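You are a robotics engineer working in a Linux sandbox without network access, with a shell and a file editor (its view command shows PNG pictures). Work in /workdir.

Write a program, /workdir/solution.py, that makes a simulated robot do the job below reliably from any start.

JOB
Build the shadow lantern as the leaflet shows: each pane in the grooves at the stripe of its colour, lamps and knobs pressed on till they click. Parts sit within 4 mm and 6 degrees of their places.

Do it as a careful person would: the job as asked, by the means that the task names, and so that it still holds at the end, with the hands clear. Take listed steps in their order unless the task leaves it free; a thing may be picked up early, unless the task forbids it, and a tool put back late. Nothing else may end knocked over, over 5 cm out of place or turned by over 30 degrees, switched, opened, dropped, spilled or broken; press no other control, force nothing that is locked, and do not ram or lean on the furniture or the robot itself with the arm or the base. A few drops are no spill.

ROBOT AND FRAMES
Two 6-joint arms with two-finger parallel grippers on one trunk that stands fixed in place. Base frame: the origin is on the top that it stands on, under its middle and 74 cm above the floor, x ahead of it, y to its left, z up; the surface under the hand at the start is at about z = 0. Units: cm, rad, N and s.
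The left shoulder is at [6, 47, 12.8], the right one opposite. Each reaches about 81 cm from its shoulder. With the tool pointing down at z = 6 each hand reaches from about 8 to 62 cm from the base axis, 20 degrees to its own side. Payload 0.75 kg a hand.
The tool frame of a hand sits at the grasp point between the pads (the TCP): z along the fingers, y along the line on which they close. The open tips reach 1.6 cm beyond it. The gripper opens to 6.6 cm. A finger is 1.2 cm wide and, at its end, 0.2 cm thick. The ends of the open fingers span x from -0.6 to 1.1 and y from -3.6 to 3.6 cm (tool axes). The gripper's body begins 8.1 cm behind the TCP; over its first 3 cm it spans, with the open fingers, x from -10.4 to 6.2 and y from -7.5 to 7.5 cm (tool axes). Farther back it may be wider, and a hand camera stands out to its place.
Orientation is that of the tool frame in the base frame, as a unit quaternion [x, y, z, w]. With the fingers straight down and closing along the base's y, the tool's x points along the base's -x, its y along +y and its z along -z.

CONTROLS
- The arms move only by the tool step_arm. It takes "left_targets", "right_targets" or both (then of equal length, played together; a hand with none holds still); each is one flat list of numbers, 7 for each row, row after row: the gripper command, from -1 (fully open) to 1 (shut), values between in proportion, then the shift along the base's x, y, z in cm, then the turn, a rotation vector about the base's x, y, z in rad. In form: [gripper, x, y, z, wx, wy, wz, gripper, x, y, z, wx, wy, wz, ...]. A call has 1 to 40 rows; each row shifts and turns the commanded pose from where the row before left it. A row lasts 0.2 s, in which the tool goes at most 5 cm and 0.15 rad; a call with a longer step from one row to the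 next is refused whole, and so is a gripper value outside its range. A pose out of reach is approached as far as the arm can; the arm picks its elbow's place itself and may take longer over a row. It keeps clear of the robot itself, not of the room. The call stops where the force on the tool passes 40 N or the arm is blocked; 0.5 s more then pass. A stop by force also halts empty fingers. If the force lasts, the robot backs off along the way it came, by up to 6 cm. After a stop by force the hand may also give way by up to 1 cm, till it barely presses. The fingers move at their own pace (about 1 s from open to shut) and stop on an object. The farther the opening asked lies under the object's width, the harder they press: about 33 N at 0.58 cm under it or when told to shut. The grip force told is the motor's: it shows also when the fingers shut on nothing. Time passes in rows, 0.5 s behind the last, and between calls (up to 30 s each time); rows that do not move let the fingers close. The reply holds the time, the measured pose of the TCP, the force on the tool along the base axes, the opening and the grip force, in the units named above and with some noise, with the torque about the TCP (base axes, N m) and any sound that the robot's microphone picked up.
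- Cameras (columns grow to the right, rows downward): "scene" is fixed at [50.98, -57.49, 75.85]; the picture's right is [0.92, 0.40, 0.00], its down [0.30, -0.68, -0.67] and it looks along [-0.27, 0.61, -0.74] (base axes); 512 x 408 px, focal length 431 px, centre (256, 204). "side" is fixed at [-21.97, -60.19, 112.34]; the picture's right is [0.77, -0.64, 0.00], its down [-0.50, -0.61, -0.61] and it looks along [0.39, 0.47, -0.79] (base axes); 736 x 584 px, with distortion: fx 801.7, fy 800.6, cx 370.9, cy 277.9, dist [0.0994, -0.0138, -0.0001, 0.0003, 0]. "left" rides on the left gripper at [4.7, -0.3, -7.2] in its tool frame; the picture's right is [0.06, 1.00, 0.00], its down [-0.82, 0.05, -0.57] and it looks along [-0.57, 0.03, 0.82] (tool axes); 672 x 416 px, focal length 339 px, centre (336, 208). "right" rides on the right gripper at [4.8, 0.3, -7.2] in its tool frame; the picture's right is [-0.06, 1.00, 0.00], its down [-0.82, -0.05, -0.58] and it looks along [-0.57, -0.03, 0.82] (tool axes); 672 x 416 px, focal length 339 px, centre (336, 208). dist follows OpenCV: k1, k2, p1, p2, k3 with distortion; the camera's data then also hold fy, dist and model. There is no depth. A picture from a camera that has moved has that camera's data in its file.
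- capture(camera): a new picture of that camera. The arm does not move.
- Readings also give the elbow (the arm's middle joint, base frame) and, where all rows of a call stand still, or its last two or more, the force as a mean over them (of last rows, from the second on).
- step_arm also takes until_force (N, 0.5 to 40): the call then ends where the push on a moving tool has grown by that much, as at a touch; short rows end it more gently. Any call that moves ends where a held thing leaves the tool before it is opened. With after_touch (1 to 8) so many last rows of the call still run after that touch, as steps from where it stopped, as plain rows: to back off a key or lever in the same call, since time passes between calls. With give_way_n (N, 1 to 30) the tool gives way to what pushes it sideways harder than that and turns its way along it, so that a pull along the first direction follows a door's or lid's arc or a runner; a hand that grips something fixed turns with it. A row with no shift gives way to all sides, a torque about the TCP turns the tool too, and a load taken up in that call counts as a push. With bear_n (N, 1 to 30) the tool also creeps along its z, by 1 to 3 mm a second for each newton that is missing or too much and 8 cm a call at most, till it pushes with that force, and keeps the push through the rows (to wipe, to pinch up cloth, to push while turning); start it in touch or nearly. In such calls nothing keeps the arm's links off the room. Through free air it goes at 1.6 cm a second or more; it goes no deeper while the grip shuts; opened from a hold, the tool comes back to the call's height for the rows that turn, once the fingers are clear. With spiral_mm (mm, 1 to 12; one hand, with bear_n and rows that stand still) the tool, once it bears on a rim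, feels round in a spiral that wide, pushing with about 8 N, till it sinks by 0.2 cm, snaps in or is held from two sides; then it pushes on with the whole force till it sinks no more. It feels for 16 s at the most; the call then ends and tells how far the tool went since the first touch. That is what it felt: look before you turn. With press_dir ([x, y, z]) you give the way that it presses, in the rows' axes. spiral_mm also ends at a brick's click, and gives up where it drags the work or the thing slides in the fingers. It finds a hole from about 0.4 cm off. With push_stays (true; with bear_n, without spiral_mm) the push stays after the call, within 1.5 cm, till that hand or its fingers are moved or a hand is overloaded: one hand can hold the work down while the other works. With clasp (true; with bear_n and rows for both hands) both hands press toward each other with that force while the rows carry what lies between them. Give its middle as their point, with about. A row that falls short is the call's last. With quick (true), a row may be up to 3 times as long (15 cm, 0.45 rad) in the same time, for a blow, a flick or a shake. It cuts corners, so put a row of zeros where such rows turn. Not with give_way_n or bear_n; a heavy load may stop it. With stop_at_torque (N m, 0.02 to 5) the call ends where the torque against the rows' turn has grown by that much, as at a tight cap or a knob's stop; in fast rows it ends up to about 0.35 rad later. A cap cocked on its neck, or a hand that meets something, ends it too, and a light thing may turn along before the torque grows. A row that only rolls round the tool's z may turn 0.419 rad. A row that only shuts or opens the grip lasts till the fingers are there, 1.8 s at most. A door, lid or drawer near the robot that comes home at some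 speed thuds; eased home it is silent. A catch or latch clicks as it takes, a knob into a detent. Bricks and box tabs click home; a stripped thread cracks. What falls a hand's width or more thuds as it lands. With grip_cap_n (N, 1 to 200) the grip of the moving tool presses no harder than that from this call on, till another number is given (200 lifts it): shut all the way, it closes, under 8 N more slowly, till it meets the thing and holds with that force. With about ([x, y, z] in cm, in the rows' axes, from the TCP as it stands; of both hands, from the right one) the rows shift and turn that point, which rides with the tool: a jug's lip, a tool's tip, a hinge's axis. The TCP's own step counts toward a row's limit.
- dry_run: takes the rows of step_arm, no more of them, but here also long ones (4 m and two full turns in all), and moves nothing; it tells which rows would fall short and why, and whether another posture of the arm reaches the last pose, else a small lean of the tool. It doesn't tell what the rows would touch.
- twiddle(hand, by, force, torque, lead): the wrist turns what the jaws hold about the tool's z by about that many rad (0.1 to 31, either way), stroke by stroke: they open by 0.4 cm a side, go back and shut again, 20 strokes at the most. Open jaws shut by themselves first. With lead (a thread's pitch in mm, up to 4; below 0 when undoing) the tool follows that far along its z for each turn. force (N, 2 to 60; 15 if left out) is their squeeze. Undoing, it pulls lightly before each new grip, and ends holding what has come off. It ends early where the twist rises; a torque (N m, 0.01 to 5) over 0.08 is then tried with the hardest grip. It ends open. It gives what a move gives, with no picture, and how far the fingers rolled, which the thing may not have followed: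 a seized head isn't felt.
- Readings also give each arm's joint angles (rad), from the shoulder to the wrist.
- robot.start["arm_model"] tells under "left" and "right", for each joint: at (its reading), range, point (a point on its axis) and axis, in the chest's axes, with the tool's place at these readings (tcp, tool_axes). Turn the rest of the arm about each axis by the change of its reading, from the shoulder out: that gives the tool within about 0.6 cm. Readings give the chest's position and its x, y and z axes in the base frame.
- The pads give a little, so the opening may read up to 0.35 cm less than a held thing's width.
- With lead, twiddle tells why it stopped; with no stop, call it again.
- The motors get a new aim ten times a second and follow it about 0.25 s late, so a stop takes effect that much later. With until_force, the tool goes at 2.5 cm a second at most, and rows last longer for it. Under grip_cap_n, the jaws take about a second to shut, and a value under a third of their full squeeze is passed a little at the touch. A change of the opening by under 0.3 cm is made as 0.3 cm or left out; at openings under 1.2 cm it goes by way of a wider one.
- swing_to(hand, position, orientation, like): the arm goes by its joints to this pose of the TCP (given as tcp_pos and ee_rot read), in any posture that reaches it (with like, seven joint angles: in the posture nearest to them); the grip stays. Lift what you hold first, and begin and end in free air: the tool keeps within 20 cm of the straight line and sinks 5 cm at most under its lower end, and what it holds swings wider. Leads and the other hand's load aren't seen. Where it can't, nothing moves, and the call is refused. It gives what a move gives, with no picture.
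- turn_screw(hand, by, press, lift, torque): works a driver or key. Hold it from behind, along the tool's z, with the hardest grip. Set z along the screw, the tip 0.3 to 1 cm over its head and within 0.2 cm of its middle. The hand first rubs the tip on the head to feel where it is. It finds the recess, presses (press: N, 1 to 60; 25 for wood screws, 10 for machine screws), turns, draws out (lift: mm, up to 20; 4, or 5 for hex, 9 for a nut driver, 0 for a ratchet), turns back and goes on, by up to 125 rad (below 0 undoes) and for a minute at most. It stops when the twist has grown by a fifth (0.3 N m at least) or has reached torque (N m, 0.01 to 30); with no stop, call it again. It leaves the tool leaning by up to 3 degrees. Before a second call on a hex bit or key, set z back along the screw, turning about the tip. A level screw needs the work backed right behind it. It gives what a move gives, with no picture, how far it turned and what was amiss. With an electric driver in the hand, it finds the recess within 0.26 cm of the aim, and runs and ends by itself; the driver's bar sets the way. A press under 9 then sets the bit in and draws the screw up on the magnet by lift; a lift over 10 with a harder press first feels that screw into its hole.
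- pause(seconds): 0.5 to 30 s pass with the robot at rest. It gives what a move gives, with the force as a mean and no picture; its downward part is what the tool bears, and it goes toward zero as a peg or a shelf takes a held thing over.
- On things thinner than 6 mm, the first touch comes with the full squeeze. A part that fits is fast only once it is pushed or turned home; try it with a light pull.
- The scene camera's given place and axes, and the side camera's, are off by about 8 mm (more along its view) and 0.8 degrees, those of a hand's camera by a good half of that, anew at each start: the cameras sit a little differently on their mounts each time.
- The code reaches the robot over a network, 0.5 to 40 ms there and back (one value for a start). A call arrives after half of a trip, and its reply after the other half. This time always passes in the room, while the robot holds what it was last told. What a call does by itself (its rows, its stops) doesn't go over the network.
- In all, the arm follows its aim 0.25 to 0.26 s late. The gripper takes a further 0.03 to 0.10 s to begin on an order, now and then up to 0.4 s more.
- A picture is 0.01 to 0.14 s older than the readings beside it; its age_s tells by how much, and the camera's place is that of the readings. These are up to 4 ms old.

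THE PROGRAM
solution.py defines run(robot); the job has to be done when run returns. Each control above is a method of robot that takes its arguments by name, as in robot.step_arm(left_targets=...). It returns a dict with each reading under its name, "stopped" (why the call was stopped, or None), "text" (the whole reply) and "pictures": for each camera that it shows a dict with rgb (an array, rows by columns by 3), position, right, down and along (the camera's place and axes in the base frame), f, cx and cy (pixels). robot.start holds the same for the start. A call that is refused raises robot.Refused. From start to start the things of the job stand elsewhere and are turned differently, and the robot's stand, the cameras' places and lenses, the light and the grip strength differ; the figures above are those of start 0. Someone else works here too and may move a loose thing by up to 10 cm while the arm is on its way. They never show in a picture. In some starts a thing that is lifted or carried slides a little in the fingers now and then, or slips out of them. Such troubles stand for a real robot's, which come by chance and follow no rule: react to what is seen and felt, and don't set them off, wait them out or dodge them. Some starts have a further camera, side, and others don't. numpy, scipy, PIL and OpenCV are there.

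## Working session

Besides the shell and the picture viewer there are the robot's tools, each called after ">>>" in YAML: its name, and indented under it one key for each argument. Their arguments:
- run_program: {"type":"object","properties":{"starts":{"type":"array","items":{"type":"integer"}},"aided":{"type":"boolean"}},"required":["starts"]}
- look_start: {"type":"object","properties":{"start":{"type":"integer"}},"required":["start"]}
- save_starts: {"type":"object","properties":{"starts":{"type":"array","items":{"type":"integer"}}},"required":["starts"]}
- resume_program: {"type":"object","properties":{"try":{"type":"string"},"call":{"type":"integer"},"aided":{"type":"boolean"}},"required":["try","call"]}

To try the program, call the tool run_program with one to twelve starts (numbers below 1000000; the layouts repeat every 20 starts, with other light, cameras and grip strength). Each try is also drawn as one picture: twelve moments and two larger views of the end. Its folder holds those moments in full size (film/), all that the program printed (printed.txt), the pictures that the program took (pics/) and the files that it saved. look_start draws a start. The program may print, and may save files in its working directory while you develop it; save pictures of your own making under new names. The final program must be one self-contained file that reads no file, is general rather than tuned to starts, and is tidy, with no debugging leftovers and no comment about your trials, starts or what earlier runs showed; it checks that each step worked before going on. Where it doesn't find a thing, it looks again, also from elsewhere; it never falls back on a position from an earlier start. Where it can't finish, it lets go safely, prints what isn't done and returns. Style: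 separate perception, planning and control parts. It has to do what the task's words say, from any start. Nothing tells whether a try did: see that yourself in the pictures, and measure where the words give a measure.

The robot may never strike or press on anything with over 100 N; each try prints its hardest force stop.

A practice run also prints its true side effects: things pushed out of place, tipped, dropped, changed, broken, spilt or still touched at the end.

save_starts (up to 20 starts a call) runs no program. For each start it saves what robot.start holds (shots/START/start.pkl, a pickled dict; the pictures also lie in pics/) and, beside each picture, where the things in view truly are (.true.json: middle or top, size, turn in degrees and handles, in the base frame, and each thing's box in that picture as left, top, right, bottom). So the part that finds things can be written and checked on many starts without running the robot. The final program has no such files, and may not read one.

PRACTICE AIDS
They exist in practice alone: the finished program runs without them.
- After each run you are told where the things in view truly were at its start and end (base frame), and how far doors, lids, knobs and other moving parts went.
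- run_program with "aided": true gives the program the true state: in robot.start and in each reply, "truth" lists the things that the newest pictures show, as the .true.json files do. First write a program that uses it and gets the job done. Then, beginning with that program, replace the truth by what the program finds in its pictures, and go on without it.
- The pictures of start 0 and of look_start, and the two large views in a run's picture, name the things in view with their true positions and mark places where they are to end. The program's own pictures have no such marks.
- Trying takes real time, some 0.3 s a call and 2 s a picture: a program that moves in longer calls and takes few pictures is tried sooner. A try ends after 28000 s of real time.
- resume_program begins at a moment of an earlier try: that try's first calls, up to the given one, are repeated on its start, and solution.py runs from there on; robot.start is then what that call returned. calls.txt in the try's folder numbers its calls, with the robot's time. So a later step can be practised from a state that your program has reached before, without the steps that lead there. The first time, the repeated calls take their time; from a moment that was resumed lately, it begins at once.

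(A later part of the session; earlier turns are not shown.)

```bash
cd /workdir && cat src/l_job.py; cat dev/x_fault.py; cat dev/build.py
```

```text
# ======================================================================================
# The job: the leaflet's steps, and what to do after a setback
# ======================================================================================

ATTEMPTS = 6


def persist(step, recover, failure):
    """Tries a step, and again after a recovery whenever there is a setback."""
    for attempt in range(ATTEMPTS):
        try:
            if attempt:
                recover()
            return step()
        except Setback as setback:
            print(f"Setback: {setback}.")
            print("!!", setback, "call", CALLS())  # DBG
    raise Setback(failure)


class Builder(Fitter):
    """Works through the leaflet."""

    def __init__(self, robot):
        super().__init__(robot)
        self.plan, self.seated, self.memory = None, [], None

    def agenda(self):
        """The seats in the leaflet's order; within a step, the far ones first."""
        base = self.scene.base.T
        return [task for step in LEAFLET for task in
                sorted(step, key=lambda task: -np.linalg.norm((base @ task[1])[:3, 3] - SHOULDERS[task[0].hand]))]

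    def unseated(self, kind):
        return [thing for thing in self.scene.things if thing.kind is kind and thing not in self.seated]

    def fetch(self, kind, seat):
        """Takes up a part for a seat; one that sits amiss on the base goes before those in store."""
        self.plan, parts = None, self.unseated(kind)
        if not parts:
            raise Setback(f"no {kind.name} has been found")
        self.plan = plan_move(self.scene, [part for part in parts if part.mounted] or parts, seat)
        print(kind.name, self.plan.arm.hand, "tilt %.0f cost %.1f" % (np.degrees(np.arccos(-self.plan.pinch[2, 2])), self.plan.cost), seat[:3, 3])  # DBG
        self.make_room(self.plan)
        self.take(self.plan)

    def install(self, kind, seat):
        self.memory = self.scene.belief.remember()
        if not (self.plan and (self.plan.part.held or self.plan.fulfilled)):
            self.fetch(kind, seat)
        if self.plan.part.held:
            self.seat(self.plan)
        self.confirm(self.plan)
        self.seated.append(self.plan.part)
        self.plan = None

    def note_fall(self, plan):
        """Enters a part that has left the fingers where it most likely came down."""
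        scene, part = self.scene, plan.part
        place, doubt = part.middle * (1, 1, 0), 0.6 * part.unrest
        if np.linalg.norm((part.T - plan.origin)[:2, 3]) < 2:
            scene.put(part, plan.origin, doubt)
        elif np.linalg.norm((part.T - mouth(scene, plan))[:2, 3]) < 2:
            scene.put(part, plan.seat, doubt * (0.4, 0.4, 1.5, 0.5, 0.5, 1), scene.base)
        else:
            scene.put(part, upright(*place[:2], TRAY / 2, yaw_of(part.T)), doubt)

    def rise(self, plan):
        """Draws the working hand out of whatever it is at, with the part if it still holds that."""
        scene, arm, part = self.scene, plan.arm, plan.part
        self.drives[arm].relax()
        if part.held and not self.gripping(plan):
            self.note_fall(plan)
        if part.held:
            rise = part.kind.clear - part.kind.entry + self.depth(plan) - 0.4
            near = np.linalg.norm((part.T - mouth(scene, plan))[:2, 3]) < 3
            rise = max(rise if near else plan.origin[2, 3] + plan.lift - part.T[2, 3], 0.5)
            inward = -heading(bearing(arm, part.middle))
            ways = (shifted(arm.pose(), rise * (UP + share * inward)) for share in (0, 0.3, 0.8))
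            self.drives[arm].line(arm.pose(self.reach(arm, *ways)), pace=0.7, free=False)
        elif Space(scene, arm).clearance(arm.q) < ROOM:
            self.drives[arm].fingers(max(arm.gap, part.kind.release))
            self.back_off(arm)

    def put_back(self, plan):
        """Sets the held part down where it was taken."""
        arm, drive, part = plan.arm, self.drives[plan.arm], plan.part
        places = [plan.origin @ inverse(grip) for grip in (part.on_parent, plan.grip)]
        tool = arm.pose(self.reach(arm, *places))
        self.go(arm, self.reach(arm, shifted(tool, (plan.lift + 1) * UP)))
        for rise in np.arange(plan.lift, -0.6, -0.3):
            drive.line(shifted(tool, rise * UP), pace=0.5, free=False, slack=False)
            if arm.pose()[2, 3] > tool[2, 3] + rise + 0.35:
                break
        self.let_go(plan)
        self.scene.put(part, plan.origin, spread(0.25, 0.1, 1, 3))
        self.back_off(arm)

    def track_down(self, thing, arms):
        """Makes sure where a thing is, at its known place or elsewhere; says whether it was found."""
        found = self.inspect(arms[:1], thing)
        if thing.mounted and not (found and thing.sits_right):
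            views = (view for view in CLOSE_VIEWS if self.face(arms[0], thing.middle, [view]))
            shots = [self.scene.photograph(arms[0]) for _ in itertools.islice(views, 2)]
            found |= self.scene.regain(thing, shots)
        found = found or self.seek(thing, arms)
        self.rest(arms[0])
        return found

    def regroup(self, kind):
        """After a setback: draws the arms back and makes sure of the base and of the part."""
        scene, plan = self.scene, self.plan
        if plan:
            self.rise(plan)
        free = [arm for arm in self.nearer_first(scene.base) if not scene.on(arm)]
        for arm in sorted(self.drives, key=lambda arm: plan is not None and arm is plan.arm):
            self.rest(arm)
        for arm in free:
            self.drives[arm].fingers(OPEN)
        scene.belief.recall(self.memory)
        for arm in self.drives:
            arm.wander(3)
        if not self.track_down(scene.base, free):
            raise Setback("the base is nowhere to be seen")
        if plan and plan.part.held:
            scene.belief.loosen(plan.part.pose, SLIDE)
            self.look(plan, [plan.arm], [plan.part])
            if not (kind in LOOSE and plan.askew):
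                return
            self.put_back(plan)
        parts = [plan.part] if plan else self.unseated(kind)
        for thing in [part.parent for part in parts if part.parent and not part.mounted][:1] + parts:
            if not self.track_down(thing, self.nearer_first(thing)):
                if thing.kind not in LOOSE or thing.mounted:
                    raise Setback(f"the {thing.kind.name} is nowhere to be seen")
                scene.forget(thing)
                self.plan = None
        for arm in filter(self.missing, self.drives):
            self.scan(arm)
            self.rest(arm)

    def release(self):
        if self.plan:
            self.rise(self.plan)
            if self.plan.part.held:
                self.put_back(self.plan)

    def stand_down(self):
        """Lets go of what is still held and takes the hands clear."""
        for step in [self.release, *(partial(self.rest, arm) for arm in self.drives)] * 2:
            try:
                step()
            except Setback as setback:
                print(f"Setback: {setback}.")

    def build(self):
        try:
            persist(self.survey, self.stand_down, "the kit could not be surveyed")
            for kind, seat in self.agenda():
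                persist(partial(self.install, kind, seat), partial(self.regroup, kind), f"the {kind.name} could not be seated")
        except Setback as setback:
            left = [kind.name for step in LEAFLET for kind, _ in step]
            for part in self.seated:
                left.remove(part.kind.name)
            print(f"Not finished: {setback}. Still to be seated: {', '.join(left)}.")
        else:
            print("The lantern is built.")
        self.stand_down()


def run(robot):
    Builder(robot).build()
class Faulty(Builder):
    """Shifts the program's own belief about a thing, so that the search for a moved thing gets exercised."""
    faults=None
    def fetch(self, kind, seat):
        sc=self.scene
        if self.faults is None:
            self.rng=np.random.default_rng(int(abs(sc.base.T[0,3])*1e4)); r=self.rng
            self.faults={int(k):'part' for k in (r.choice([0,1]),r.choice([2,3,4]),r.choice([5,7,9,11,13,13]),r.choice([14,15,16,17]))}
            self.faults[int(r.choice([2,3,6,8,10,12,16]))]='base'
        what=self.faults.pop(len(self.seated),None)
        if what:
            part=plan_move(sc,self.unseated(kind),seat).part; thing=sc.base if what=='base' else part.parent or part
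            T=thing.pose.T; family=[thing]+sc.on(thing); others=[t for t in sc.things if t not in family]
            area=AREAS['base'] if what=='base' else sc.before_leaflet(AREAS[thing.kind.hand])
            for _ in range(300):
                d=self.rng.uniform(1.5,10)*heading(self.rng.uniform(0,6.3)); thing.pose.T=thing.pose.mean=shifted(T,d)@upright(yaw=self.rng.uniform(-.3,.3))
                if all(lo+4<v<hi-2 for v,(lo,hi) in zip(thing.middle,area)) and all(f.hull().distance(o.hull(),1)>.8 for o in others for f in family):
                    print('!! FAULT',thing.kind.name,d.round(1),'call',CALLS()); break
            else: thing.pose.T=thing.pose.mean=T
        super().fetch(kind, seat)
@experiment
def run(robot):
    print(_os.getcwd()); Faulty(robot).build()
import sys,glob
s=''.join(open(f).read() for f in sorted(glob.glob('/workdir/src/*.py')))
for x in sys.argv[1:]: s+='\n\n'+open(f'/workdir/dev/{x}.py').read()
open('/workdir/solution.py','w').write(s); compile(s,'solution.py','exec'); print(len(s.splitlines()),'lines')
```

```bash
cd /workdir && python3 dev/build.py harness x_fault
```

```text
2400 lines
```

>>> run_program:
  starts: [630,631,633,635,637,639]
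  aided: true

```text
start 630: the program ran to its end; ended at 1538 s after 758 calls; force stops 0; side effects: none; picture: runs/035_start630/film.png
truly, at the start (base frame, cm): lantern base middle [27.0, -5.2, 1.9], turned -96.0 degrees; bamboo spindle middle [37.0, -34.5, 7.2], turned -90.0 degrees; picture drum middle [28.0, -34.5, 3.9], turned -90.0 degrees; vane wheel middle [19.0, -33.5, 1.7], turned -90.0 degrees; lantern post middle [39.5, 25.0, 8.2], turned -90.0 degrees; lantern post middle [39.5, 20.0, 8.2], turned -90.0 degrees; lantern post middle [39.5, 15.0, 8.2], turned -90.0 degrees; lantern post middle [39.5, 10.0, 8.2], turned -90.0 degrees; red lantern pane middle [24.9, -23.0, 6.1], turned -90.0 degrees; yellow lantern pane middle [29.9, -23.0, 6.1], turned -90.0 degrees; red lantern pane middle [34.9, -23.0, 6.1], turned -90.0 degrees; yellow lantern pane middle [39.9, -23.0, 6.1], turned -90.0 degrees; lantern top frame middle [24.5, 12.8, 1.6], turned -90.0 degrees; little lamp middle [18.0, -19.0, 1.8], turned -90.0 degrees; little lamp middle [18.0, -23.5, 1.8], turned -90.0 degrees; gold knob middle [18.5, 26.0, 1.7], turned -90.0 degrees
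truly, at the end (base frame, cm): lantern base middle [27.0, -5.2, 1.9], turned -96.0 degrees; bamboo spindle middle [27.0, -5.2, 7.1], turned -44.0 degrees; picture drum middle [27.0, -5.3, 8.5], turned -25.0 degrees; vane wheel middle [27.0, -5.2, 12.5], turned -104.0 degrees; lantern post middle [32.4, -0.8, 8.1], turned 174.0 degrees; lantern post middle [31.4, -10.6, 8.1], turned -96.0 degrees; lantern post middle [22.6, 0.1, 8.1], turned -95.0 degrees; lantern post middle [21.6, -9.6, 8.1], turned -96.0 degrees; red lantern pane middle [32.0, -5.7, 7.8], turned -96.0 degrees; yellow lantern pane middle [27.5, -0.3, 7.8], turned 175.0 degrees; red lantern pane middle [22.1, -4.8, 7.8], turned -96.0 degrees; yellow lantern pane middle [26.6, -10.1, 7.8], turned 174.0 degrees; lantern top frame middle [27.0, -5.3, 13.8], turned -6.0 degrees; little lamp middle [27.2, -3.5, 4.2], turned -45.0 degrees; little lamp middle [26.8, -7.0, 4.2], turned -45.0 degrees; gold knob middle [32.4, -0.8, 15.5], turned -86.0 degrees
time 2521.1284658908844

start 631: the program ran to its end; ended at 1413 s after 699 calls; force stops 0; side effects: none; picture: runs/035_start631/film.png
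truly, at the start (base frame, cm): lantern base middle [22.1, -0.6, 1.9], turned -98.0 degrees; bamboo spindle middle [36.3, -30.2, 7.2], turned -92.0 degrees; picture drum middle [27.3, -30.0, 3.9], turned -92.0 degrees; vane wheel middle [18.3, -28.7, 1.7], turned -92.0 degrees; lantern post middle [39.4, 29.5, 8.2], turned -92.0 degrees; lantern post middle [39.1, 24.5, 8.2], turned -92.0 degrees; lantern post middle [38.9, 19.5, 8.2], turned -92.0 degrees; lantern post middle [38.7, 14.5, 8.2], turned -92.0 degrees; red lantern pane middle [24.5, -18.4, 6.1], turned -92.0 degrees; yellow lantern pane middle [29.5, -18.5, 6.1], turned -92.0 degrees; red lantern pane middle [34.5, -18.6, 6.1], turned -92.0 degrees; yellow lantern pane middle [39.5, -18.8, 6.1], turned -92.0 degrees; lantern top frame middle [23.8, 17.9, 1.6], turned -92.0 degrees; little lamp middle [17.7, -14.2, 1.8], turned -92.0 degrees; little lamp middle [17.6, -18.7, 1.8], turned -92.0 degrees; gold knob middle [18.4, 31.4, 1.7], turned -92.0 degrees
truly, at the end (base frame, cm): lantern base middle [22.1, -0.6, 1.9], turned -98.0 degrees; bamboo spindle middle [22.1, -0.6, 7.1], turned -46.0 degrees; picture drum middle [22.1, -0.6, 8.5], turned -49.0 degrees; vane wheel middle [22.2, -0.6, 12.5], turned -142.0 degrees; lantern post middle [27.7, 3.6, 8.1], turned 172.0 degrees; lantern post middle [18.0, 4.9, 8.1], turned 172.0 degrees; lantern post middle [16.6, -4.8, 8.1], turned -98.0 degrees; lantern post middle [26.3, -6.1, 8.1], turned -98.0 degrees; red lantern pane middle [27.0, -1.3, 7.8], turned -98.0 degrees; yellow lantern pane middle [22.8, 4.3, 7.8], turned -8.0 degrees; red lantern pane middle [17.2, 0.1, 7.8], turned -98.0 degrees; yellow lantern pane middle [21.4, -5.5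, 7.8], turned 172.0 degrees; lantern top frame middle [22.1, -0.6, 13.8], turned -98.0 degrees; little lamp middle [22.4, 1.1, 4.2], turned -137.0 degrees; little lamp middle [21.9, -2.3, 4.2], turned -48.0 degrees; gold knob middle [26.3, -6.1, 15.5], turned -130.0 degrees
time 2371.002637863159

start 633: the program ran to its end; ended at 1087 s after 523 calls; force stops 0; side effects: none; picture: runs/035_start633/film.png
truly, at the start (base frame, cm): lantern base middle [21.0, -5.5, 1.9], turned -80.0 degrees; bamboo spindle middle [37.0, -34.5, 7.2], turned -90.0 degrees; picture drum middle [28.0, -34.5, 3.9], turned -90.0 degrees; vane wheel middle [19.0, -33.5, 1.7], turned -90.0 degrees; lantern post middle [39.5, 25.0, 8.2], turned -90.0 degrees; lantern post middle [39.5, 20.0, 8.2], turned -90.0 degrees; lantern post middle [39.5, 15.0, 8.2], turned -90.0 degrees; lantern post middle [39.5, 10.0, 8.2], turned -90.0 degrees; red lantern pane middle [24.9, -23.0, 6.1], turned -90.0 degrees; yellow lantern pane middle [29.9, -23.0, 6.1], turned -90.0 degrees; red lantern pane middle [34.9, -23.0, 6.1], turned -90.0 degrees; yellow lantern pane middle [39.9, -23.0, 6.1], turned -90.0 degrees; lantern top frame middle [24.5, 12.8, 1.6], turned -90.0 degrees; little lamp middle [18.0, -19.0, 1.8], turned -90.0 degrees; little lamp middle [18.0, -23.5, 1.8], turned -90.0 degrees; gold knob middle [18.5, 26.0, 1.7], turned -90.0 degrees
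truly, at the end (base frame, cm): lantern base middle [21.0, -5.5, 1.9], turned -80.0 degrees; bamboo spindle middle [21.0, -5.5, 7.1], turned -48.0 degrees; picture drum middle [21.0, -5.5, 8.5], turned -50.0 degrees; vane wheel middle [21.0, -5.6, 12.5], turned -34.0 degrees; lantern post middle [26.6, -9.6, 8.1], turned -170.0 degrees; lantern post middle [15.3, -1.5, 8.1], turned -170.0 degrees; lantern post middle [25.0, 0.1, 8.1], turned -80.0 degrees; lantern post middle [17.0, -11.2, 8.1], turned -80.0 degrees; red lantern pane middle [18.9, -21.9, 2.3], turned -89.0 degrees; yellow lantern pane middle [29.6, -23.1, 6.1], turned -90.0 degrees; red lantern pane middle [34.6, -23.1, 6.1], turned -90.0 degrees; yellow lantern pane middle [39.6, -23.0, 6.1], turned -90.0 degrees; lantern top frame middle [24.3, 12.9, 1.6], turned -90.0 degrees; little lamp middle [20.7, -3.8, 4.2], turned -30.0 degrees; little lamp middle [21.3, -7.3, 4.2], turned -30.0 degrees; gold knob middle [18.3, 26.1, 1.7], turned -90.0 degrees
time 1805.173502445221

start 635: the program ran to its end; ended at 1611 s after 789 calls; force stops 0; side effects: none; picture: runs/035_start635/film.png
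truly, at the start (base frame, cm): lantern base middle [19.3, -4.8, 1.9], turned -96.0 degrees; bamboo spindle middle [37.0, -34.5, 7.2], turned -90.0 degrees; picture drum middle [28.0, -34.5, 3.9], turned -90.0 degrees; vane wheel middle [19.0, -33.5, 1.7], turned -90.0 degrees; lantern post middle [39.5, 25.0, 8.2], turned -90.0 degrees; lantern post middle [39.5, 20.0, 8.2], turned -90.0 degrees; lantern post middle [39.5, 15.0, 8.2], turned -90.0 degrees; lantern post middle [39.5, 10.0, 8.2], turned -90.0 degrees; red lantern pane middle [24.9, -23.0, 6.1], turned -90.0 degrees; yellow lantern pane middle [29.9, -23.0, 6.1], turned -90.0 degrees; red lantern pane middle [34.9, -23.0, 6.1], turned -90.0 degrees; yellow lantern pane middle [39.9, -23.0, 6.1], turned -90.0 degrees; lantern top frame middle [24.5, 12.8, 1.6], turned -90.0 degrees; little lamp middle [18.0, -19.0, 1.8], turned -90.0 degrees; little lamp middle [18.0, -23.5, 1.8], turned -90.0 degrees; gold knob middle [18.5, 26.0, 1.7], turned -90.0 degrees
truly, at the end (base frame, cm): lantern base middle [19.3, -4.7, 1.9], turned -96.0 degrees; bamboo spindle middle [19.3, -4.7, 7.1], turned -44.0 degrees; picture drum middle [19.3, -4.7, 8.5], turned -46.0 degrees; vane wheel middle [19.3, -4.7, 12.5], turned -6.0 degrees; lantern post middle [23.7, -10.1, 8.1], turned 174.0 degrees; lantern post middle [15.0, 0.6, 8.1], turned 174.0 degrees; lantern post middle [24.7, -0.3, 8.1], turned -96.0 degrees; lantern post middle [13.9, -9.1, 8.1], turned -96.0 degrees; red lantern pane middle [24.2, -5.3, 7.8], turned -96.0 degrees; yellow lantern pane middle [19.8, 0.2, 7.8], turned 174.0 degrees; red lantern pane middle [14.4, -4.3, 7.8], turned -96.0 degrees; yellow lantern pane middle [18.8, -9.6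, 7.8], turned 174.0 degrees; lantern top frame middle [19.3, -4.7, 13.8], turned -96.0 degrees; little lamp middle [19.5, -3.0, 4.2], turned -46.0 degrees; little lamp middle [19.1, -6.5, 4.2], turned -45.0 degrees; gold knob middle [15.0, 0.6, 15.5], turned -106.0 degrees
time 2684.303802013397

start 637: the program ran to its end; ended at 1625 s after 800 calls; force stops 0; side effects: none; picture: runs/035_start637/film.png
truly, at the start (base frame, cm): lantern base middle [16.1, 0.5, 1.9], turned -83.0 degrees; bamboo spindle middle [31.4, -31.3, 7.2], turned -90.0 degrees; picture drum middle [22.4, -31.3, 3.9], turned -90.0 degrees; vane wheel middle [13.4, -30.2, 1.7], turned -90.0 degrees; lantern post middle [34.5, 30.0, 8.2], turned -90.0 degrees; lantern post middle [34.5, 25.0, 8.2], turned -90.0 degrees; lantern post middle [34.5, 20.0, 8.2], turned -90.0 degrees; lantern post middle [34.5, 15.0, 8.2], turned -90.0 degrees; red lantern pane middle [19.4, -19.8, 6.1], turned -90.0 degrees; yellow lantern pane middle [24.4, -19.8, 6.1], turned -90.0 degrees; red lantern pane middle [29.4, -19.8, 6.1], turned -90.0 degrees; yellow lantern pane middle [34.4, -19.8, 6.1], turned -90.0 degrees; lantern top frame middle [19.5, 17.8, 1.6], turned -90.0 degrees; little lamp middle [12.5, -15.7, 1.8], turned -90.0 degrees; little lamp middle [12.5, -20.2, 1.8], turned -90.0 degrees; gold knob middle [13.5, 31.0, 1.7], turned -90.0 degrees
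truly, at the end (base frame, cm): lantern base middle [16.1, 0.5, 1.9], turned -83.0 degrees; bamboo spindle middle [16.1, 0.5, 7.1], turned -55.0 degrees; picture drum middle [16.1, 0.5, 8.5], turned -74.0 degrees; vane wheel middle [16.1, 0.5, 12.5], turned -93.0 degrees; lantern post middle [11.8, -4.9, 8.1], turned -173.0 degrees; lantern post middle [10.7, 4.8, 8.1], turned -173.0 degrees; lantern post middle [20.4, 5.9, 8.1], turned -83.0 degrees; lantern post middle [21.6, -3.8, 8.1], turned -83.0 degrees; red lantern pane middle [21.1, 1.0, 7.8], turned -83.0 degrees; yellow lantern pane middle [15.6, 5.4, 7.8], turned -173.0 degrees; red lantern pane middle [11.3, -0.1, 7.8], turned -83.0 degrees; yellow lantern pane middle [16.8, -4.3, 7.8], turned -173.0 degrees; lantern top frame middle [16.1, 0.5, 13.8], turned -173.0 degrees; little lamp middle [15.9, 2.3, 4.2], turned -34.0 degrees; little lamp middle [16.3, -1.2, 4.2], turned -14.0 degrees; gold knob middle [20.4, 5.9, 15.5], turned -85.0 degrees
time 2650.6654856204987

start 639: the program ran to its end; ended at 1565 s after 783 calls; force stops 1, the hardest at 46 N; side effects: none; picture: runs/035_start639/film.png
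truly, at the start (base frame, cm): lantern base middle [31.0, -0.2, 1.9], turned 94.0 degrees; bamboo spindle middle [36.9, -30.6, 7.2], turned -87.0 degrees; picture drum middle [27.9, -31.1, 3.9], turned -87.0 degrees; vane wheel middle [18.8, -30.5, 1.7], turned -87.0 degrees; lantern post middle [39.5, 30.0, 8.2], turned -90.0 degrees; lantern post middle [39.5, 25.0, 8.2], turned -90.0 degrees; lantern post middle [39.5, 20.0, 8.2], turned -90.0 degrees; lantern post middle [39.5, 15.0, 8.2], turned -90.0 degrees; red lantern pane middle [24.2, -19.7, 6.1], turned -87.0 degrees; yellow lantern pane middle [29.2, -19.5, 6.1], turned -87.0 degrees; red lantern pane middle [34.2, -19.2, 6.1], turned -87.0 degrees; yellow lantern pane middle [39.2, -19.0, 6.1], turned -87.0 degrees; lantern top frame middle [24.5, 17.8, 1.6], turned -90.0 degrees; little lamp middle [17.1, -16.1, 1.8], turned -87.0 degrees; little lamp middle [17.3, -20.6, 1.8], turned -87.0 degrees; gold knob middle [18.5, 31.0, 1.7], turned -90.0 degrees
truly, at the end (base frame, cm): lantern base middle [30.9, -0.3, 1.9], turned 94.0 degrees; bamboo spindle middle [30.9, -0.3, 7.1], turned -33.0 degrees; picture drum middle [30.9, -0.4, 8.5], turned -53.0 degrees; vane wheel middle [30.9, -0.3, 12.5], turned -94.0 degrees; lantern post middle [36.1, -4.9, 8.1], turned -176.0 degrees; lantern post middle [25.7, 4.2, 8.1], turned -176.0 degrees; lantern post middle [35.5, 4.9, 8.1], turned -87.0 degrees; lantern post middle [26.3, -5.5, 8.1], turned -86.0 degrees; red lantern pane middle [35.8, -0.1, 7.8], turned -87.0 degrees; yellow lantern pane middle [31.3, -5.2, 7.8], turned -177.0 degrees; red lantern pane middle [26.0, -0.6, 7.8], turned -86.0 degrees; yellow lantern pane middle [30.6, 4.6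, 7.8], turned -177.0 degrees; lantern top frame middle [31.0, -0.3, 13.8], turned -86.0 degrees; little lamp middle [31.0, -2.1, 4.2], turned 0.0 degrees; little lamp middle [30.8, 1.4, 4.2], turned -34.0 degrees; gold knob middle [25.7, 4.3, 15.5], turned -95.0 degrees
time 2691.543131828308
```

```bash
cd /workdir && for s in 630 631 633 635 637 639; do echo "== $s"; grep -n -E '^!!|Not finished|is built|relocate' runs/035_start$s/out.txt | cut -c1-200; done
```

```text
== 630
31:!! FAULT lamp [-2.2 -1.5  0. ] call 38
36:!! the lamp is not where it was call 44
106:!! FAULT base [-1.7  1.   0. ] call 155
290:!! FAULT pane rack [ 2.9 -3.2  0. ] call 456
297:!! the red pane is not where it was call 466
423:!! FAULT knob [ 0.9 -5.5  0. ] call 666
431:!! the knob is not where it was call 678
478:The lantern is built.
== 631
31:!! FAULT lamp [-0.  2.  0.] call 38
114:!! FAULT vane wheel [ 2.3 -0.3  0. ] call 170
151:!! FAULT base [ 2.7 -2.6  0. ] call 231
173:!! FAULT post rack [-1.3  0.8  0. ] call 263
419:!! FAULT knob [-3.4 -1.9  0. ] call 642
426:!! the knob is not where it was call 652
451:The lantern is built.
== 633
31:!! FAULT lamp [-3.   1.3  0. ] call 38
38:!! the lamp is not where it was call 48
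107:!! FAULT base [ 4.2 -3.7  0. ] call 160
113:!! the base is not where it was call 169
131:!! FAULT vane wheel [ 5.7 -0.3  0. ] call 200
137:!! the vane wheel is not where it was call 208
140:    relocate vane wheel [  0.87 748.  ] [ 19.301 -33.427   1.66 ] 4
232:!! FAULT pane rack [-5.   0.9  0. ] call 384
250:!! the yellow pane is not seen over its seat call 408
264:!! the yellow pane is not seen over its seat call 428
277:!! the yellow pane is not seen over its seat call 448
292:!! the yellow pane is not seen over its seat call 469
305:!! the yellow pane is not seen over its seat call 489
319:!! the yellow pane is not seen over its seat call 507
320:Not finished: the yellow pane could not be seated. Still to be seated: yellow pane, red pane, yellow pane, red pane, top frame, knob, knob, knob, knob.
== 635
55:!! FAULT lamp [-5.3 -3.2  0. ] call 73
61:!! the lamp is not where it was call 81
105:!! FAULT drum [ 2.6 -4.2  0. ] call 156
111:!! the drum is not where it was call 164
306:!! FAULT pane rack [-1.5 -2.4  0. ] call 483
408:!! FAULT knob [2.9 1.9 0. ] call 636
416:!! the knob is not where it was call 648
443:!! FAULT base [-2.1  5.7  0. ] call 692
449:!! the base is not where it was call 701
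470:!! a straight move is beyond the left arm's reach call 733
472:!! a straight move is beyond the left arm's reach call 736
501:The lantern is built.
== 637
61:!! FAULT lamp [1.6 4.1 0. ] call 80
67:!! the lamp is not where it was call 88
98:!! FAULT spindle block [-1.6  2.4  0. ] call 138
186:!! FAULT base [-2.4 -5.9  0. ] call 284
194:!! the base is not where it was call 294
368:!! FAULT top frame [ 2.3 -0.   0. ] call 564
442:!! FAULT knob [-5.4  2.   0. ] call 682
476:!! the knob is not where it was call 735
482:    relocate knob [  0.94 177.  ] [20.998 26.133  2.028] 1
506:The lantern is built.
== 639
55:!! FAULT lamp [2.2 0.8 0. ] call 76
110:!! FAULT spindle block [-0.6  2.1  0. ] call 158
115:!! the right arm was stopped (stopped in row 5 (right hand): the force on the tool passed its limit at 46 N (the readings are from after the stop); the commanded pose is now the measured one) call
138:!! FAULT base [-3.1  1.3  0. ] call 216
223:!! FAULT post rack [-1.6 -1.5  0. ] call 351
364:!! the base is not where it was call 564
400:!! the left arm was stopped (stopped in row 4 (left hand): the held thing left the tool; the commanded pose is now the measured one) call 619
453:!! FAULT knob [-3.3  2.2  0. ] call 706
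503:The lantern is built.
```

View /workdir/runs/035_start633/film.png

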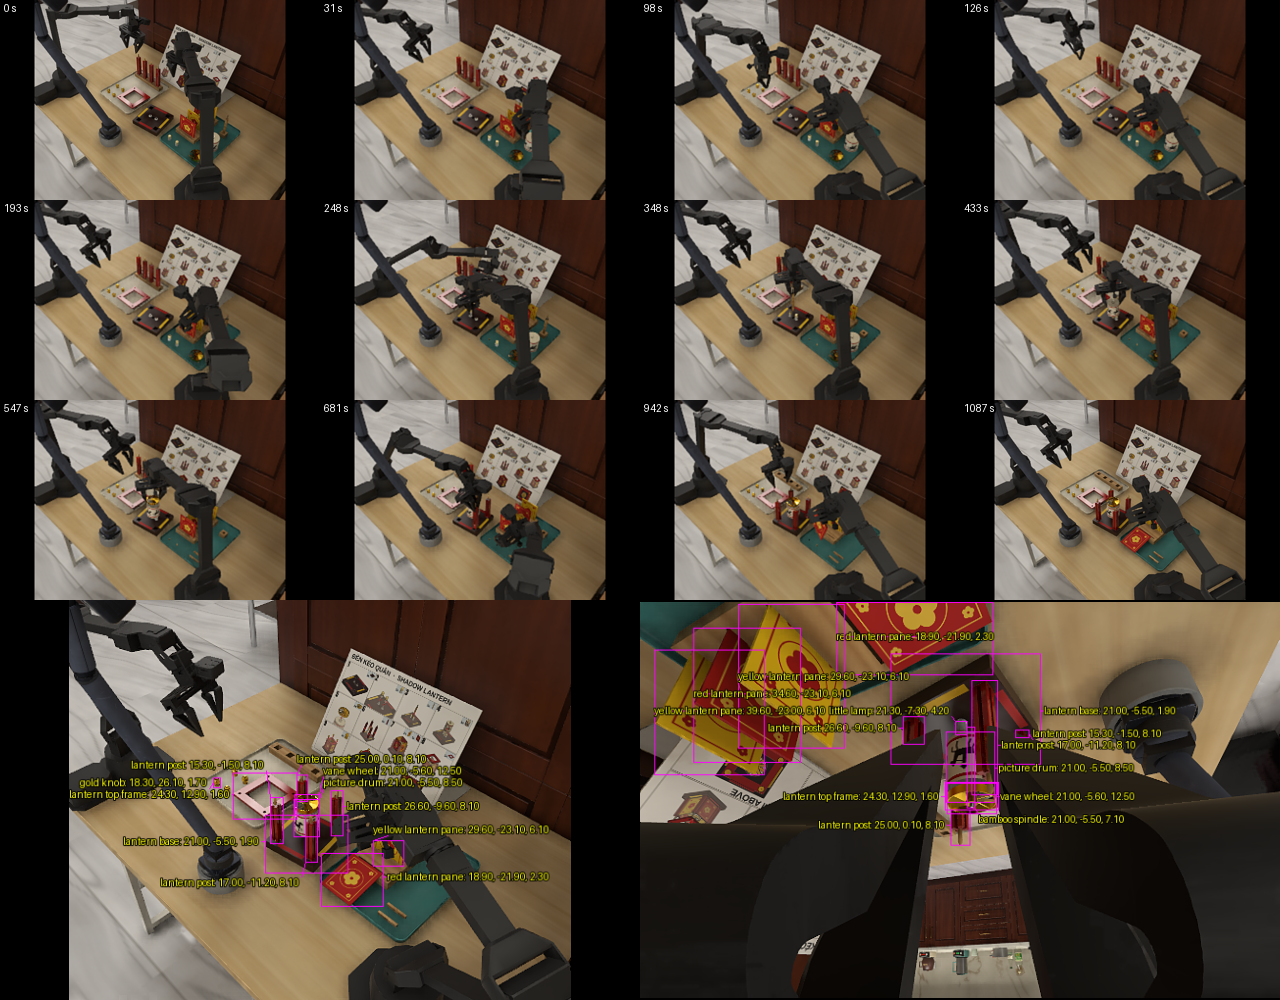

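```bash
cd /workdir && sed -n 230,266p runs/035_start633/out.txt | cut -c1-260; echo ......; sed -n 315,330p runs/035_start633/out.txt | cut -c1-260
```

```text
  confirm [  0.88 133.  ] [-0.018 -0.005  0.029  0.001 -0.001 -0.008]
  == done call 384 clock 786.0 true [([15.3, -1.5, 8.1], [0.6, 15.5], -170.0, 0)] mine [15.519 -1.414  8.14 ] base [([21.0, -5.5, 1.9], -80.0)] [21.188 -5.444 -0.016] drag [ 3. 15.  5.  2.  3.  2.]
!! FAULT pane rack [-5.   0.9  0. ] call 384
yellow pane right tilt 10 cost 0.8 [4.91 0.   2.5 ]
      jump! 10/10      jump -2/34      jump -26/10      jump 4/28      jump 3/10      jump 4/17      jump -3/10      jump 10/16      jump -1/14  spot right yellow pane [[0.42, 15.0], [0.05, 108.0], [0.35, 44.0], [0.46, 109.0], [0.24, 160.0]] [ 25.18  -21.789  
      jump -0/11      jump! 34/28      jump -8/12      jump 9/24      jump -3/12      jump -3/20  spot right yellow pane [[0.55, 83.0], [0.0, 34.0], [0.61, 79.0], [0.74, 47.0], [0.28, 73.0]] [ 25.037 -22.457   6.008]
      jump -0/12      jump 2/36      jump! 29/12      jump -34/30      jump 0/7      jump 9/24      jump -23/16  spot right yellow pane [[0.79, 19.0], [0.08, 103.0], [0.23, 80.0], [0.53, 117.0], [0.39, 154.0]] [ 24.952 -22.267   6.01 ]
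  grasp error [ 0.075  0.164 -0.018 -0.002 -0.     0.001]  gap 0.2 error [ 0.097  0.119 -0.033 -0.001 -0.    -0.   ]
      jump 0/49  spot left base [[0.97, 147.0], [1.0, 4.0], [0.95, 102.0], [0.9, 63.0], [0.0, 0.0], [0.75, 8.0], [0.89, 35.0], [0.82, 159.0], [0.93, 95.0], [0.83, 94.0]] [21.178 -5.447  1.991]
      jump -5/14      regain [  0.48 103.  ] [0.  0.  0.  0.  0.4 0. ]
  look right [[0.45, 113.0], [0.99, 82.0], [1.0, 9.0], [0.0, 0.0]] doubt 0.591 grip [-0.097  0.     0.032  0.     0.     0.   ] off [-0.3  3.5 36.1 -3.8 -1.4  8.8]
      jump! 23/10      regain [  0.45 111.  ] [0.  0.  0.  0.  0.2 0. ]
  look right [[0.36, 121.0], [0.99, 93.0], [0.95, 21.0], [0.0, 0.0]] doubt 0.888 grip [-0.097  0.     0.032  0.     0.     0.   ] off [ -1.7   1.5  22.3 -13.    3.6   4.9]
      jump -0/21      jump 3/29      jump 0/29      regain [  0.36 238.  ] [0. 0. 0. 0. 0. 0.]
  look left [[0.33, 238.0], [0.98, 97.0], [0.89, 171.0], [0.89, 104.0]] doubt 0.888 grip [-0.097  0.     0.032  0.     0.     0.   ] off [ -1.7   1.3  23.  -11.4   5.5   4.4]
      jump -0/19      jump -17/30      jump 0/30      regain [  0.4 196. ] [0. 0. 0. 0. 0. 0.]
  look left [[0.4, 197.0], [0.98, 104.0], [0.92, 103.0], [0.86, 180.0]] doubt 0.888 grip [-0.097  0.     0.032  0.     0.     0.   ] off [-1.7  1.4 24.4 -8.3  5.   4.3]
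      jump! 61/23      regain [  0.38 277.  ] [0. 0. 0. 0. 0. 0.]
  look left [[0.39, 277.0], [0.92, 37.0], [0.89, 81.0], [0.96, 151.0]] doubt 1.111 grip [-0.097  0.     0.032  0.     0.     0.   ] off [-1.4  1.5 25.2 -7.   4.6  3.5]
Setback: the yellow pane is not seen over its seat.
!! the yellow pane is not seen over its seat call 408
  spot left base [[1.0, 267.0], [0.86, 7.0], [0.98, 150.0], [0.94, 125.0], [0.0, 0.0], [0.0, 0.0], [0.99, 101.0], [0.92, 177.0], [0.95, 154.0], [1.0, 98.0]] [21.194 -5.469  1.979]
      jump -8/13  look right [[0.59, 95.0]] doubt 0.828 grip [ 0.888  0.007 -0.552  0.001  0.051  0.003] off [ -67.6 -264.5   28.7  194.1 -234.5 1035.7]
      jump -2/49  spot left base [[0.98, 149.0], [0.75, 4.0], [0.96, 102.0], [0.94, 62.0], [0.0, 0.0], [0.62, 8.0], [0.91, 35.0], [0.85, 161.0], [0.93, 95.0], [0.88, 90.0]] [21.187 -5.509  1.98 ]
      jump -0/13      regain [ 0.59 91.  ] [ 0.   0.   0.  -0.   0.2 -0. ]
  look right [[0.52, 93.0], [1.0, 52.0], [1.0, 9.0], [0.0, 0.0]] doubt 0.426 grip [ 0.888  0.007 -0.552  0.001  0.051  0.003] off [ -3.    3.1  30.  -17.4  -3.    3.6]
      jump 3/13      regain [ 0.54 93.  ] [0. 0. 0. 0. 0. 0.]
  look right [[0.53, 94.0], [1.0, 51.0], [1.0, 18.0], [0.0, 0.0]] doubt 0.412 grip [ 0.888  0.007 -0.552  0.001  0.051  0.003] off [ -0.8   1.1  24.7 -11.3  -1.8   0.1]
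      jump -12/24      regain [  0.3 287. ] [0. 0. 0. 0. 0. 0.]
  look left [[0.29, 288.0], [0.83, 12.0], [0.93, 165.0], [0.97, 85.0]] doubt 0.414 grip [ 0.888  0.007 -0.552  0.001  0.051  0.003] off [-1.4  0.7 24.6 -9.9  1.8 -1.1]
      jump -12/23      regain [  0.45 269.  ] [0. 0. 0. 0. 0. 0.]
  look left [[0.49, 274.0], [0.83, 46.0], [0.96, 105.0], [0.99, 170.0]] doubt 0.414 grip [ 0.888  0.007 -0.552  0.001  0.051  0.003] off [-1.3  0.3 25.2 -9.4  1.4 -1.5]
      jump -7/22      jump 1/27  look left [[0.55, 247.0], [0.67, 61.0], [0.92, 105.0], [0.98, 173.0]] doubt 0.076 grip [ 0.84  -0.    -0.389  0.002  0.019  0.003] off [  3.8   0.8  23.4  -3.2 -26.6   1.2]
Setback: the yellow pane is not seen over its seat.
!! the yellow pane is not seen over its seat call 428
  spot left base [[1.0, 263.0], [0.86, 7.0], [0.98, 145.0], [0.95, 124.0], [0.0, 0.0], [0.0, 0.0], [0.98, 106.0], [0.91, 174.0], [0.94, 154.0], [0.97, 101.0]] [21.19  -5.478  1.981]
      jump 0/13  look right [[0.57, 95.0]] doubt 1.087 grip [ 0.91   0.007 -0.628  0.002  0.058  0.003] off [ -69.1 -266.1   28.5  187.1 -232.5 1034.5]
......
  look left [[0.34, 237.0], [0.99, 85.0], [0.83, 95.0], [0.84, 176.0]] doubt 0.301 grip [ 0.893  0.006 -0.63   0.002  0.052  0.002] off [-1.1 -0.4 28.8 -0.7 -3.4  1.2]
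      jump -19/21      jump 3/28      jump 4/28      regain [  0.4 237. ] [ 0.   0.   0.  -0.   0.2 -0. ]
  look left [[0.37, 239.0], [0.99, 85.0], [0.85, 95.0], [0.81, 176.0]] doubt 0.301 grip [ 0.893  0.006 -0.63   0.002  0.052  0.002] off [-1.1 -0.4 28.8 -0.7 -3.6  1.2]
Setback: the yellow pane is not seen over its seat.
!! the yellow pane is not seen over its seat call 507
Not finished: the yellow pane could not be seated. Still to be seated: yellow pane, red pane, yellow pane, red pane, top frame, knob, knob, knob, knob.
```

```bash
cd /workdir && sed -n 108,126p runs/035_start639/out.txt | cut -c1-240; echo ......; sed -n 356,372p runs/035_start639/out.txt | cut -c1-240; echo ......; sed -n 384,425p runs/035_start639/out.txt | cut -c1-240
```

```text
  confirm [ 1. 77.] [ 0.006 -0.019 -0.063  0.001 -0.     0.   ]
  == done call 158 clock 386.6 true [([31.0, -2.1, 4.2], [2.8, 5.6], 0.0, 0)] mine [31.517 -2.191  4.185] base [([30.9, -0.3, 1.9], 94.0)] [31.402 -0.426  0.001] drag [ 3. 16.  5.  2.  3.  4.]
!! FAULT spindle block [-0.6  2.1  0. ] call 158
spindle right tilt 10 cost 0.1 [0.   0.   0.68]
      jump! 20/12      jump! 36/12  spot right spindle [[0.11, 9.0], [0.94, 81.0]] [ 37.009 -30.709   7.223]
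      text ['stopped in row 5 (right hand): the force on the tool passed its limit at 46 N (the readings are from after the stop); the commanded pose is now the measured one']
Setback: the right arm was stopped (stopped in row 5 (right hand): the force on the tool passed its limit at 46 N (the readings are from after the stop); the commanded pose is now the measured one).
!! the right arm was stopped (stopped in row 5 (right hand): the force on the tool passed its limit at 46 N (the readings are from after the stop); the commanded pose is now the measured one) call 165
  spot right base [[0.95, 508.0], [1.0, 29.0], [0.99, 28.0]] [31.399 -0.427  1.994]
  spot right spindle block [[0.97, 31.0], [1.0, 85.0]] [ 36.804 -30.956   1.431]
  spot right spindle [[1.0, 29.0], [0.93, 62.0]] [ 36.842 -31.041   7.124]
spindle right tilt 10 cost 0.1 [0.   0.   0.68]
  spot right spindle [[1.0, 10.0], [0.94, 80.0]] [ 36.868 -31.035   7.126]
  grasp error [-0.027  0.007  0.056 -0.001 -0.003 -0.001]  gap 1.05 error [-0.03   0.007  0.048 -0.001 -0.004 -0.001]
      jump -2/26  spot left base [[0.9, 286.0], [0.72, 18.0], [0.89, 18.0]] [31.272 -0.532  2.005]
  look right [[0.94, 106.0], [1.0, 244.0]] doubt 0.050 grip [-0.055  0.003 -0.118  0.003 -0.002 -0.001] off [ -0.3   1.9  45.7   1.9 -10.3   7.8]
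  look right [[0.94, 102.0], [1.0, 215.0]] doubt 0.031 grip [-0.054  0.003 -0.116  0.003 -0.002 -0.001] off [ 0.  -1.4 10.3 -3.7  1.2 -1.4]
  look left [[0.97, 74.0], [0.93, 399.0]] doubt 0.049 grip [-0.041  0.005 -0.132  0.003 -0.002 -0.001] off [ 0.8 -1.5 11.  -3.4  0.5 -2. ]
      jump 6/33  look left [[0.96, 77.0], [0.89, 439.0]] doubt 0.031 grip [-0.035  0.007 -0.141  0.003 -0.003 -0.001] off [ 0.1 -1.4 11.8 -2.9 -1.3 -2.3]
......
  confirm [ 0.94 64.  ] [ 0.021  0.003 -0.134 -0.001  0.002  0.002]
  == done call 553 clock 1101.1 true [([26.1, -0.6, 7.8], [2.4, 13.1], -86.0, 0)] mine [26.024 -0.584  7.637] base [([30.9, -0.3, 1.9], 94.0)] [30.845 -0.323 -0.121] drag [ 2. 13.  3.  2.  1.  2.]
yellow pane right tilt 5 cost 0.8 [-4.91  0.    2.5 ]
  spot right yellow pane [[1.0, 57.0], [1.0, 50.0]] [ 29.029 -19.727   6.038]
  grasp error [-0.103  0.027 -0.115  0.001  0.002 -0.006]  gap 0.2 error [-0.072 -0.008 -0.12   0.001  0.002 -0.002]
      jump -4/50      jump -0/44  spot left base [[1.0, 117.0], [0.89, 19.0], [0.84, 38.0], [0.89, 82.0], [1.0, 4.0], [0.0, 0.0], [0.93, 59.0], [0.0, 0.0], [0.0, 0.0], [0.44, 98.0], [0.95, 92.0], [0.84, 172.0], [0.59, 37.0]] [30.867 -0.345 
      jump! 13/11      jump 2/12  look right [[0.96, 38.0], [0.07, 14.0], [0.0, 0.0], [0.4, 87.0]] doubt 1.041 grip [ 0.069 -0.005  0.113  0.    -0.006 -0.   ] off [  2.6  -1.3  31.4 -13.1   2.   -4. ]
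Setback: the base is not where it was.
!! the base is not where it was call 564
      jump -1/61  spot left base [[1.0, 156.0], [0.9, 41.0], [0.86, 41.0], [0.93, 150.0], [1.0, 7.0], [1.0, 19.0], [0.92, 123.0], [0.0, 0.0], [0.0, 0.0], [0.73, 67.0], [0.89, 124.0], [0.86, 78.0], [0.59, 100.0]] [30.851 -0.3    1.867]
  look right [[0.89, 36.0]] doubt 1.035 grip [ 0.074 -0.001  0.233  0.001  0.02  -0.001] off [-106.8 -154.4   26.7  233.8 -364.4 1018.2]
      jump -1/50      jump -0/44  spot left base [[1.0, 115.0], [0.99, 18.0], [0.86, 37.0], [0.88, 80.0], [1.0, 4.0], [0.0, 0.0], [0.88, 58.0], [0.0, 0.0], [0.0, 0.0], [0.43, 96.0], [0.92, 94.0], [0.83, 171.0], [0.71, 38.0]] [30.881 -0.34  
      jump -1/9      jump! 13/13  look right [[0.74, 38.0], [0.0, 0.0], [0.0, 0.0], [0.85, 48.0]] doubt 0.651 grip [ 0.078  0.009  0.226 -0.004  0.033  0.001] off [  1.9  -2.4  28.8 -12.2  20.1   6.1]
  look right [[0.96, 38.0], [0.0, 0.0], [0.0, 0.0], [0.61, 9.0]] doubt 0.614 grip [ 0.094  0.003  0.245 -0.002  0.042  0.001] off [-2.   2.  25.9 -7.6 13.2 -1.8]
      jump 1/16  look left [[0.97, 275.0], [0.0, 0.0], [0.93, 55.0], [0.86, 94.0]] doubt 0.057 grip [-0.017  0.004  0.254 -0.001  0.052  0.002] off [ -1.3   2.7  24.8  -9.5  25.8 -20.1]
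      jump 5/20      jump 4/16  look left [[0.85, 224.0], [0.0, 0.0], [0.84, 77.0], [0.82, 70.0]] doubt 0.039 grip [ 0.004  0.012  0.192 -0.     0.052  0.002] off [ -1.4   2.4  26.   -8.6  25.1 -13.8]
  == over call 582 clock 1164.8 true [([31.2, -4.9, 21.3], [15.9, 26.8], -177.0, 1)] mine [31.084 -4.91  21.242] base [([30.9, -0.3, 1.9], 94.0)] [30.707 -0.322 -0.131] drag [ 1. 18. 11.  3.  6.  3.]
......
      sink 6.84 [ -0.9  -0.3 -71.7  -6.8   3.6  -2.5] F -0.3
      sink 8.17 [ -0.3   0.8 -77.8   1.3  -0.8   1.3] F -1.1
      sink 8.78 [  0.2   1.4 -86.2   1.1  -0.5   3.4] F -0.4
      sink 9.62 [  0.3   1.4 -93.2   3.8  -2.3  -0. ] F -0.5
      sink 10.32 [  -0.7    0.5 -104.3    0.6    0.1    3.3] F -1.4
      sink 11.15 [  -0.2    1.4 -109.8    4.4   -1.5   -0.1] F 3.3
      jump -3/11      jump 6/58  spot left right yellow pane [[1.0, 52.0], [0.85, 54.0], [0.69, 72.0], [0.96, 53.0], [0.97, 67.0], [0.73, 15.0], [0.95, 66.0], [0.89, 212.0], [0.0, 0.0], [0.0, 0.0], [0.87, 79.0], [0.72, 45.0], [0.93, 36.0], 
  confirm [ 0.69 72.  ] [-0.002  0.02  -0.126 -0.     0.001 -0.005]
  == done call 606 clock 1198.9 true [([31.3, -5.2, 7.8], [2.4, 13.1], -176.0, 0)] mine [31.12 -5.25  7.56] base [([30.9, -0.3, 1.9], 94.0)] [30.78  -0.356 -0.178] drag [ 1. 15.  7.  3.  4.  2.]
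top frame left tilt 0 cost 1.4 [ 0.    0.   13.47]
  spot left top frame [[0.95, 243.0]] [24.707 17.921  1.632]
  grasp error [-0.084  0.155 -0.093 -0.004  0.    -0.001]  gap 2.07 error [-0.099  0.159 -0.103 -0.006  0.    -0.001]
      jump -0/53  spot right base [[1.0, 146.0], [0.92, 20.0], [0.99, 77.0], [0.96, 52.0], [1.0, 24.0], [0.0, 0.0], [0.0, 0.0], [0.87, 56.0], [0.0, 0.0], [0.0, 0.0], [0.87, 171.0], [0.72, 25.0], [0.69, 111.0], [0.96, 91.0]] [30.882 -0.35   
      jump! 36/16      jump -1/8      jump 8/17      jump -1/8  look left [[0.82, 167.0], [0.0, 0.0], [0.0, 4.0], [0.0, 0.0], [0.0, 0.0], [0.65, 19.0]] doubt 0.261 grip [ 0.03   0.007  0.932  0.047  0.01  -0.004] off [ -8.8  -4.3   7.2   5.
      text ['stopped in row 4 (left hand): the held thing left the tool; the commanded pose is now the measured one']
Setback: the left arm was stopped (stopped in row 4 (left hand): the held thing left the tool; the commanded pose is now the measured one).
!! the left arm was stopped (stopped in row 4 (left hand): the held thing left the tool; the commanded pose is now the measured one) call 619
      jump 0/60  spot right base [[1.0, 156.0], [1.0, 7.0], [1.0, 108.0], [0.0, 0.0], [0.94, 16.0], [0.88, 8.0], [0.0, 0.0], [0.92, 70.0], [0.0, 0.0], [0.0, 0.0], [0.97, 87.0], [0.56, 18.0], [0.83, 12.0], [0.97, 122.0], [0.83, 273.0]] [30.8
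      jump 1/22      jump 0/44      jump 1/22      jump 1/43  spot right top frame [[1.0, 45.0], [0.62, 15.0], [1.0, 49.0], [0.0, 0.0], [1.0, 17.0], [0.75, 4.0], [0.88, 15.0], [0.84, 87.0], [0.0, 0.0], [0.0, 0.0], [1.0, 47.0], [0.22, 18.0],
      jump -2/26      jump 1/95  spot left right top frame [[1.0, 264.0], [1.0, 9.0], [0.97, 63.0], [0.95, 56.0], [1.0, 60.0], [0.88, 8.0], [0.0, 0.0], [0.66, 59.0], [0.0, 0.0], [0.0, 0.0], [0.69, 212.0], [0.93, 84.0], [0.79, 239.0], [0.71,
  confirm [  0.79 315.  ] [-0.035  0.121  0.001 -0.003  0.001 -0.003]
  == done call 633 clock 1253.5 true [([31.0, -0.4, 13.8], [13.4, 14.2], -87.0, 0)] mine [31.015 -0.458 13.657] base [([30.9, -0.3, 1.9], 94.0)] [30.882 -0.38  -0.204] drag [ 6.  9. 12.  5.  4.  1.]
knob left tilt 20 cost 2.6 [-4.91 -4.91 14.22]
  spot left knob [[0.86, 51.0]] [24.77  26.596  1.621]
  grasp error [-0.027 -0.053  0.093  0.005  0.002  0.003]  gap 1.48 error [-0.067 -0.151  0.036  0.003 -0.002  0.   ]
      jump 0/54  spot right base [[1.0, 144.0], [0.75, 4.0], [1.0, 59.0], [1.0, 39.0], [0.0, 0.0], [0.0, 0.0], [0.0, 0.0], [0.85, 27.0], [0.0, 0.0], [0.0, 0.0], [0.87, 152.0], [0.56, 9.0], [0.63, 89.0], [0.77, 96.0], [0.78, 162.0]] [30.912 
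  look left [[0.97, 32.0], [0.0, 0.0], [1.0, 15.0]] doubt 0.195 grip [ 0.044  0.003 -0.048 -0.001  0.001  0.   ] off [-3.8 -5.8 13.8  8.  -1.   5.8]
  look left [[0.96, 31.0], [0.0, 0.0], [0.0, 0.0]] doubt 0.213 grip [ 0.045  0.003 -0.047 -0.001  0.001  0.   ] off [ 1.   2.4  3.   8.8 12.9  4.6]
      jump 0/14  look right [[0.94, 16.0], [1.0, 14.0], [0.8, 99.0]] doubt 0.089 grip [ 0.046  0.003 -0.049 -0.001  0.001  0.   ] off [ 1.4  2.3  3.8  9.3 11.2  5.9]
      jump -0/9  look right [[0.65, 26.0], [0.93, 14.0], [1.0, 76.0]] doubt 0.061 grip [ 0.046  0.003 -0.048 -0.001  0.001  0.   ] off [1.4 2.1 5.3 7.3 8.6 4.9]
  look right [[0.87, 15.0], [0.0, 0.0], [0.88, 39.0]] doubt 0.059 grip [ 0.046  0.003 -0.048 -0.001  0.001  0.   ] off [1.2 1.9 7.  4.9 6.6 4.5]
  == over call 653 clock 1299.2 true [([18.6, 30.5, 1.7], [0.4, 2.9], -89.0, 0)] mine [36.322 -4.716 17.203] base [([30.9, -0.3, 1.9], 94.0)] [30.909 -0.268 -0.204] drag [ 1. 11.  4.  4.  1.  1.]
   peck 0 [-0. -0.]    hover [ 2.4  1.8 -0.7]    hover [-1.4 -0.6  3.5]    hover [ 0.4 -0.   2.8]
      sink 0.22 [ 0.5  0.3 -3.8 -0.6  0.8  1.8] F -1.3
      sink 0.68 [ 0.5  0.5 -6.1  1.9  0.2  1.8] F 1.7
      sink 0.98 [ 0.8  0.2 -8.3  0.6 -0.5  2.2] F 1.6
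      sink 1.33 [  0.7  -0.  -11.2  -1.2  -1.7   2.3] F 3.0
      sink 1.53 [  0.6   0.1 -11.3  -2.8  -2.6   2.4] F 3.5
      sink 1.68 [  0.6  -0.7 -11.2 -12.3  -7.9  -2.9] F 4.4
    push 10 [  0.5  -0.1 -11.5 -11.9  -8.5  -2.7] F [ 2.  -3.7 11. ]
    push 15 [  0.8   0.3 -11.6  -6.9  -9.7  -3.4] F [-2.2  3.1 11.2]
    push 20 [  1.1   0.2 -11.7  -4.1 -10.4  -3.6] F [-3.2  3.1 16.8]
```

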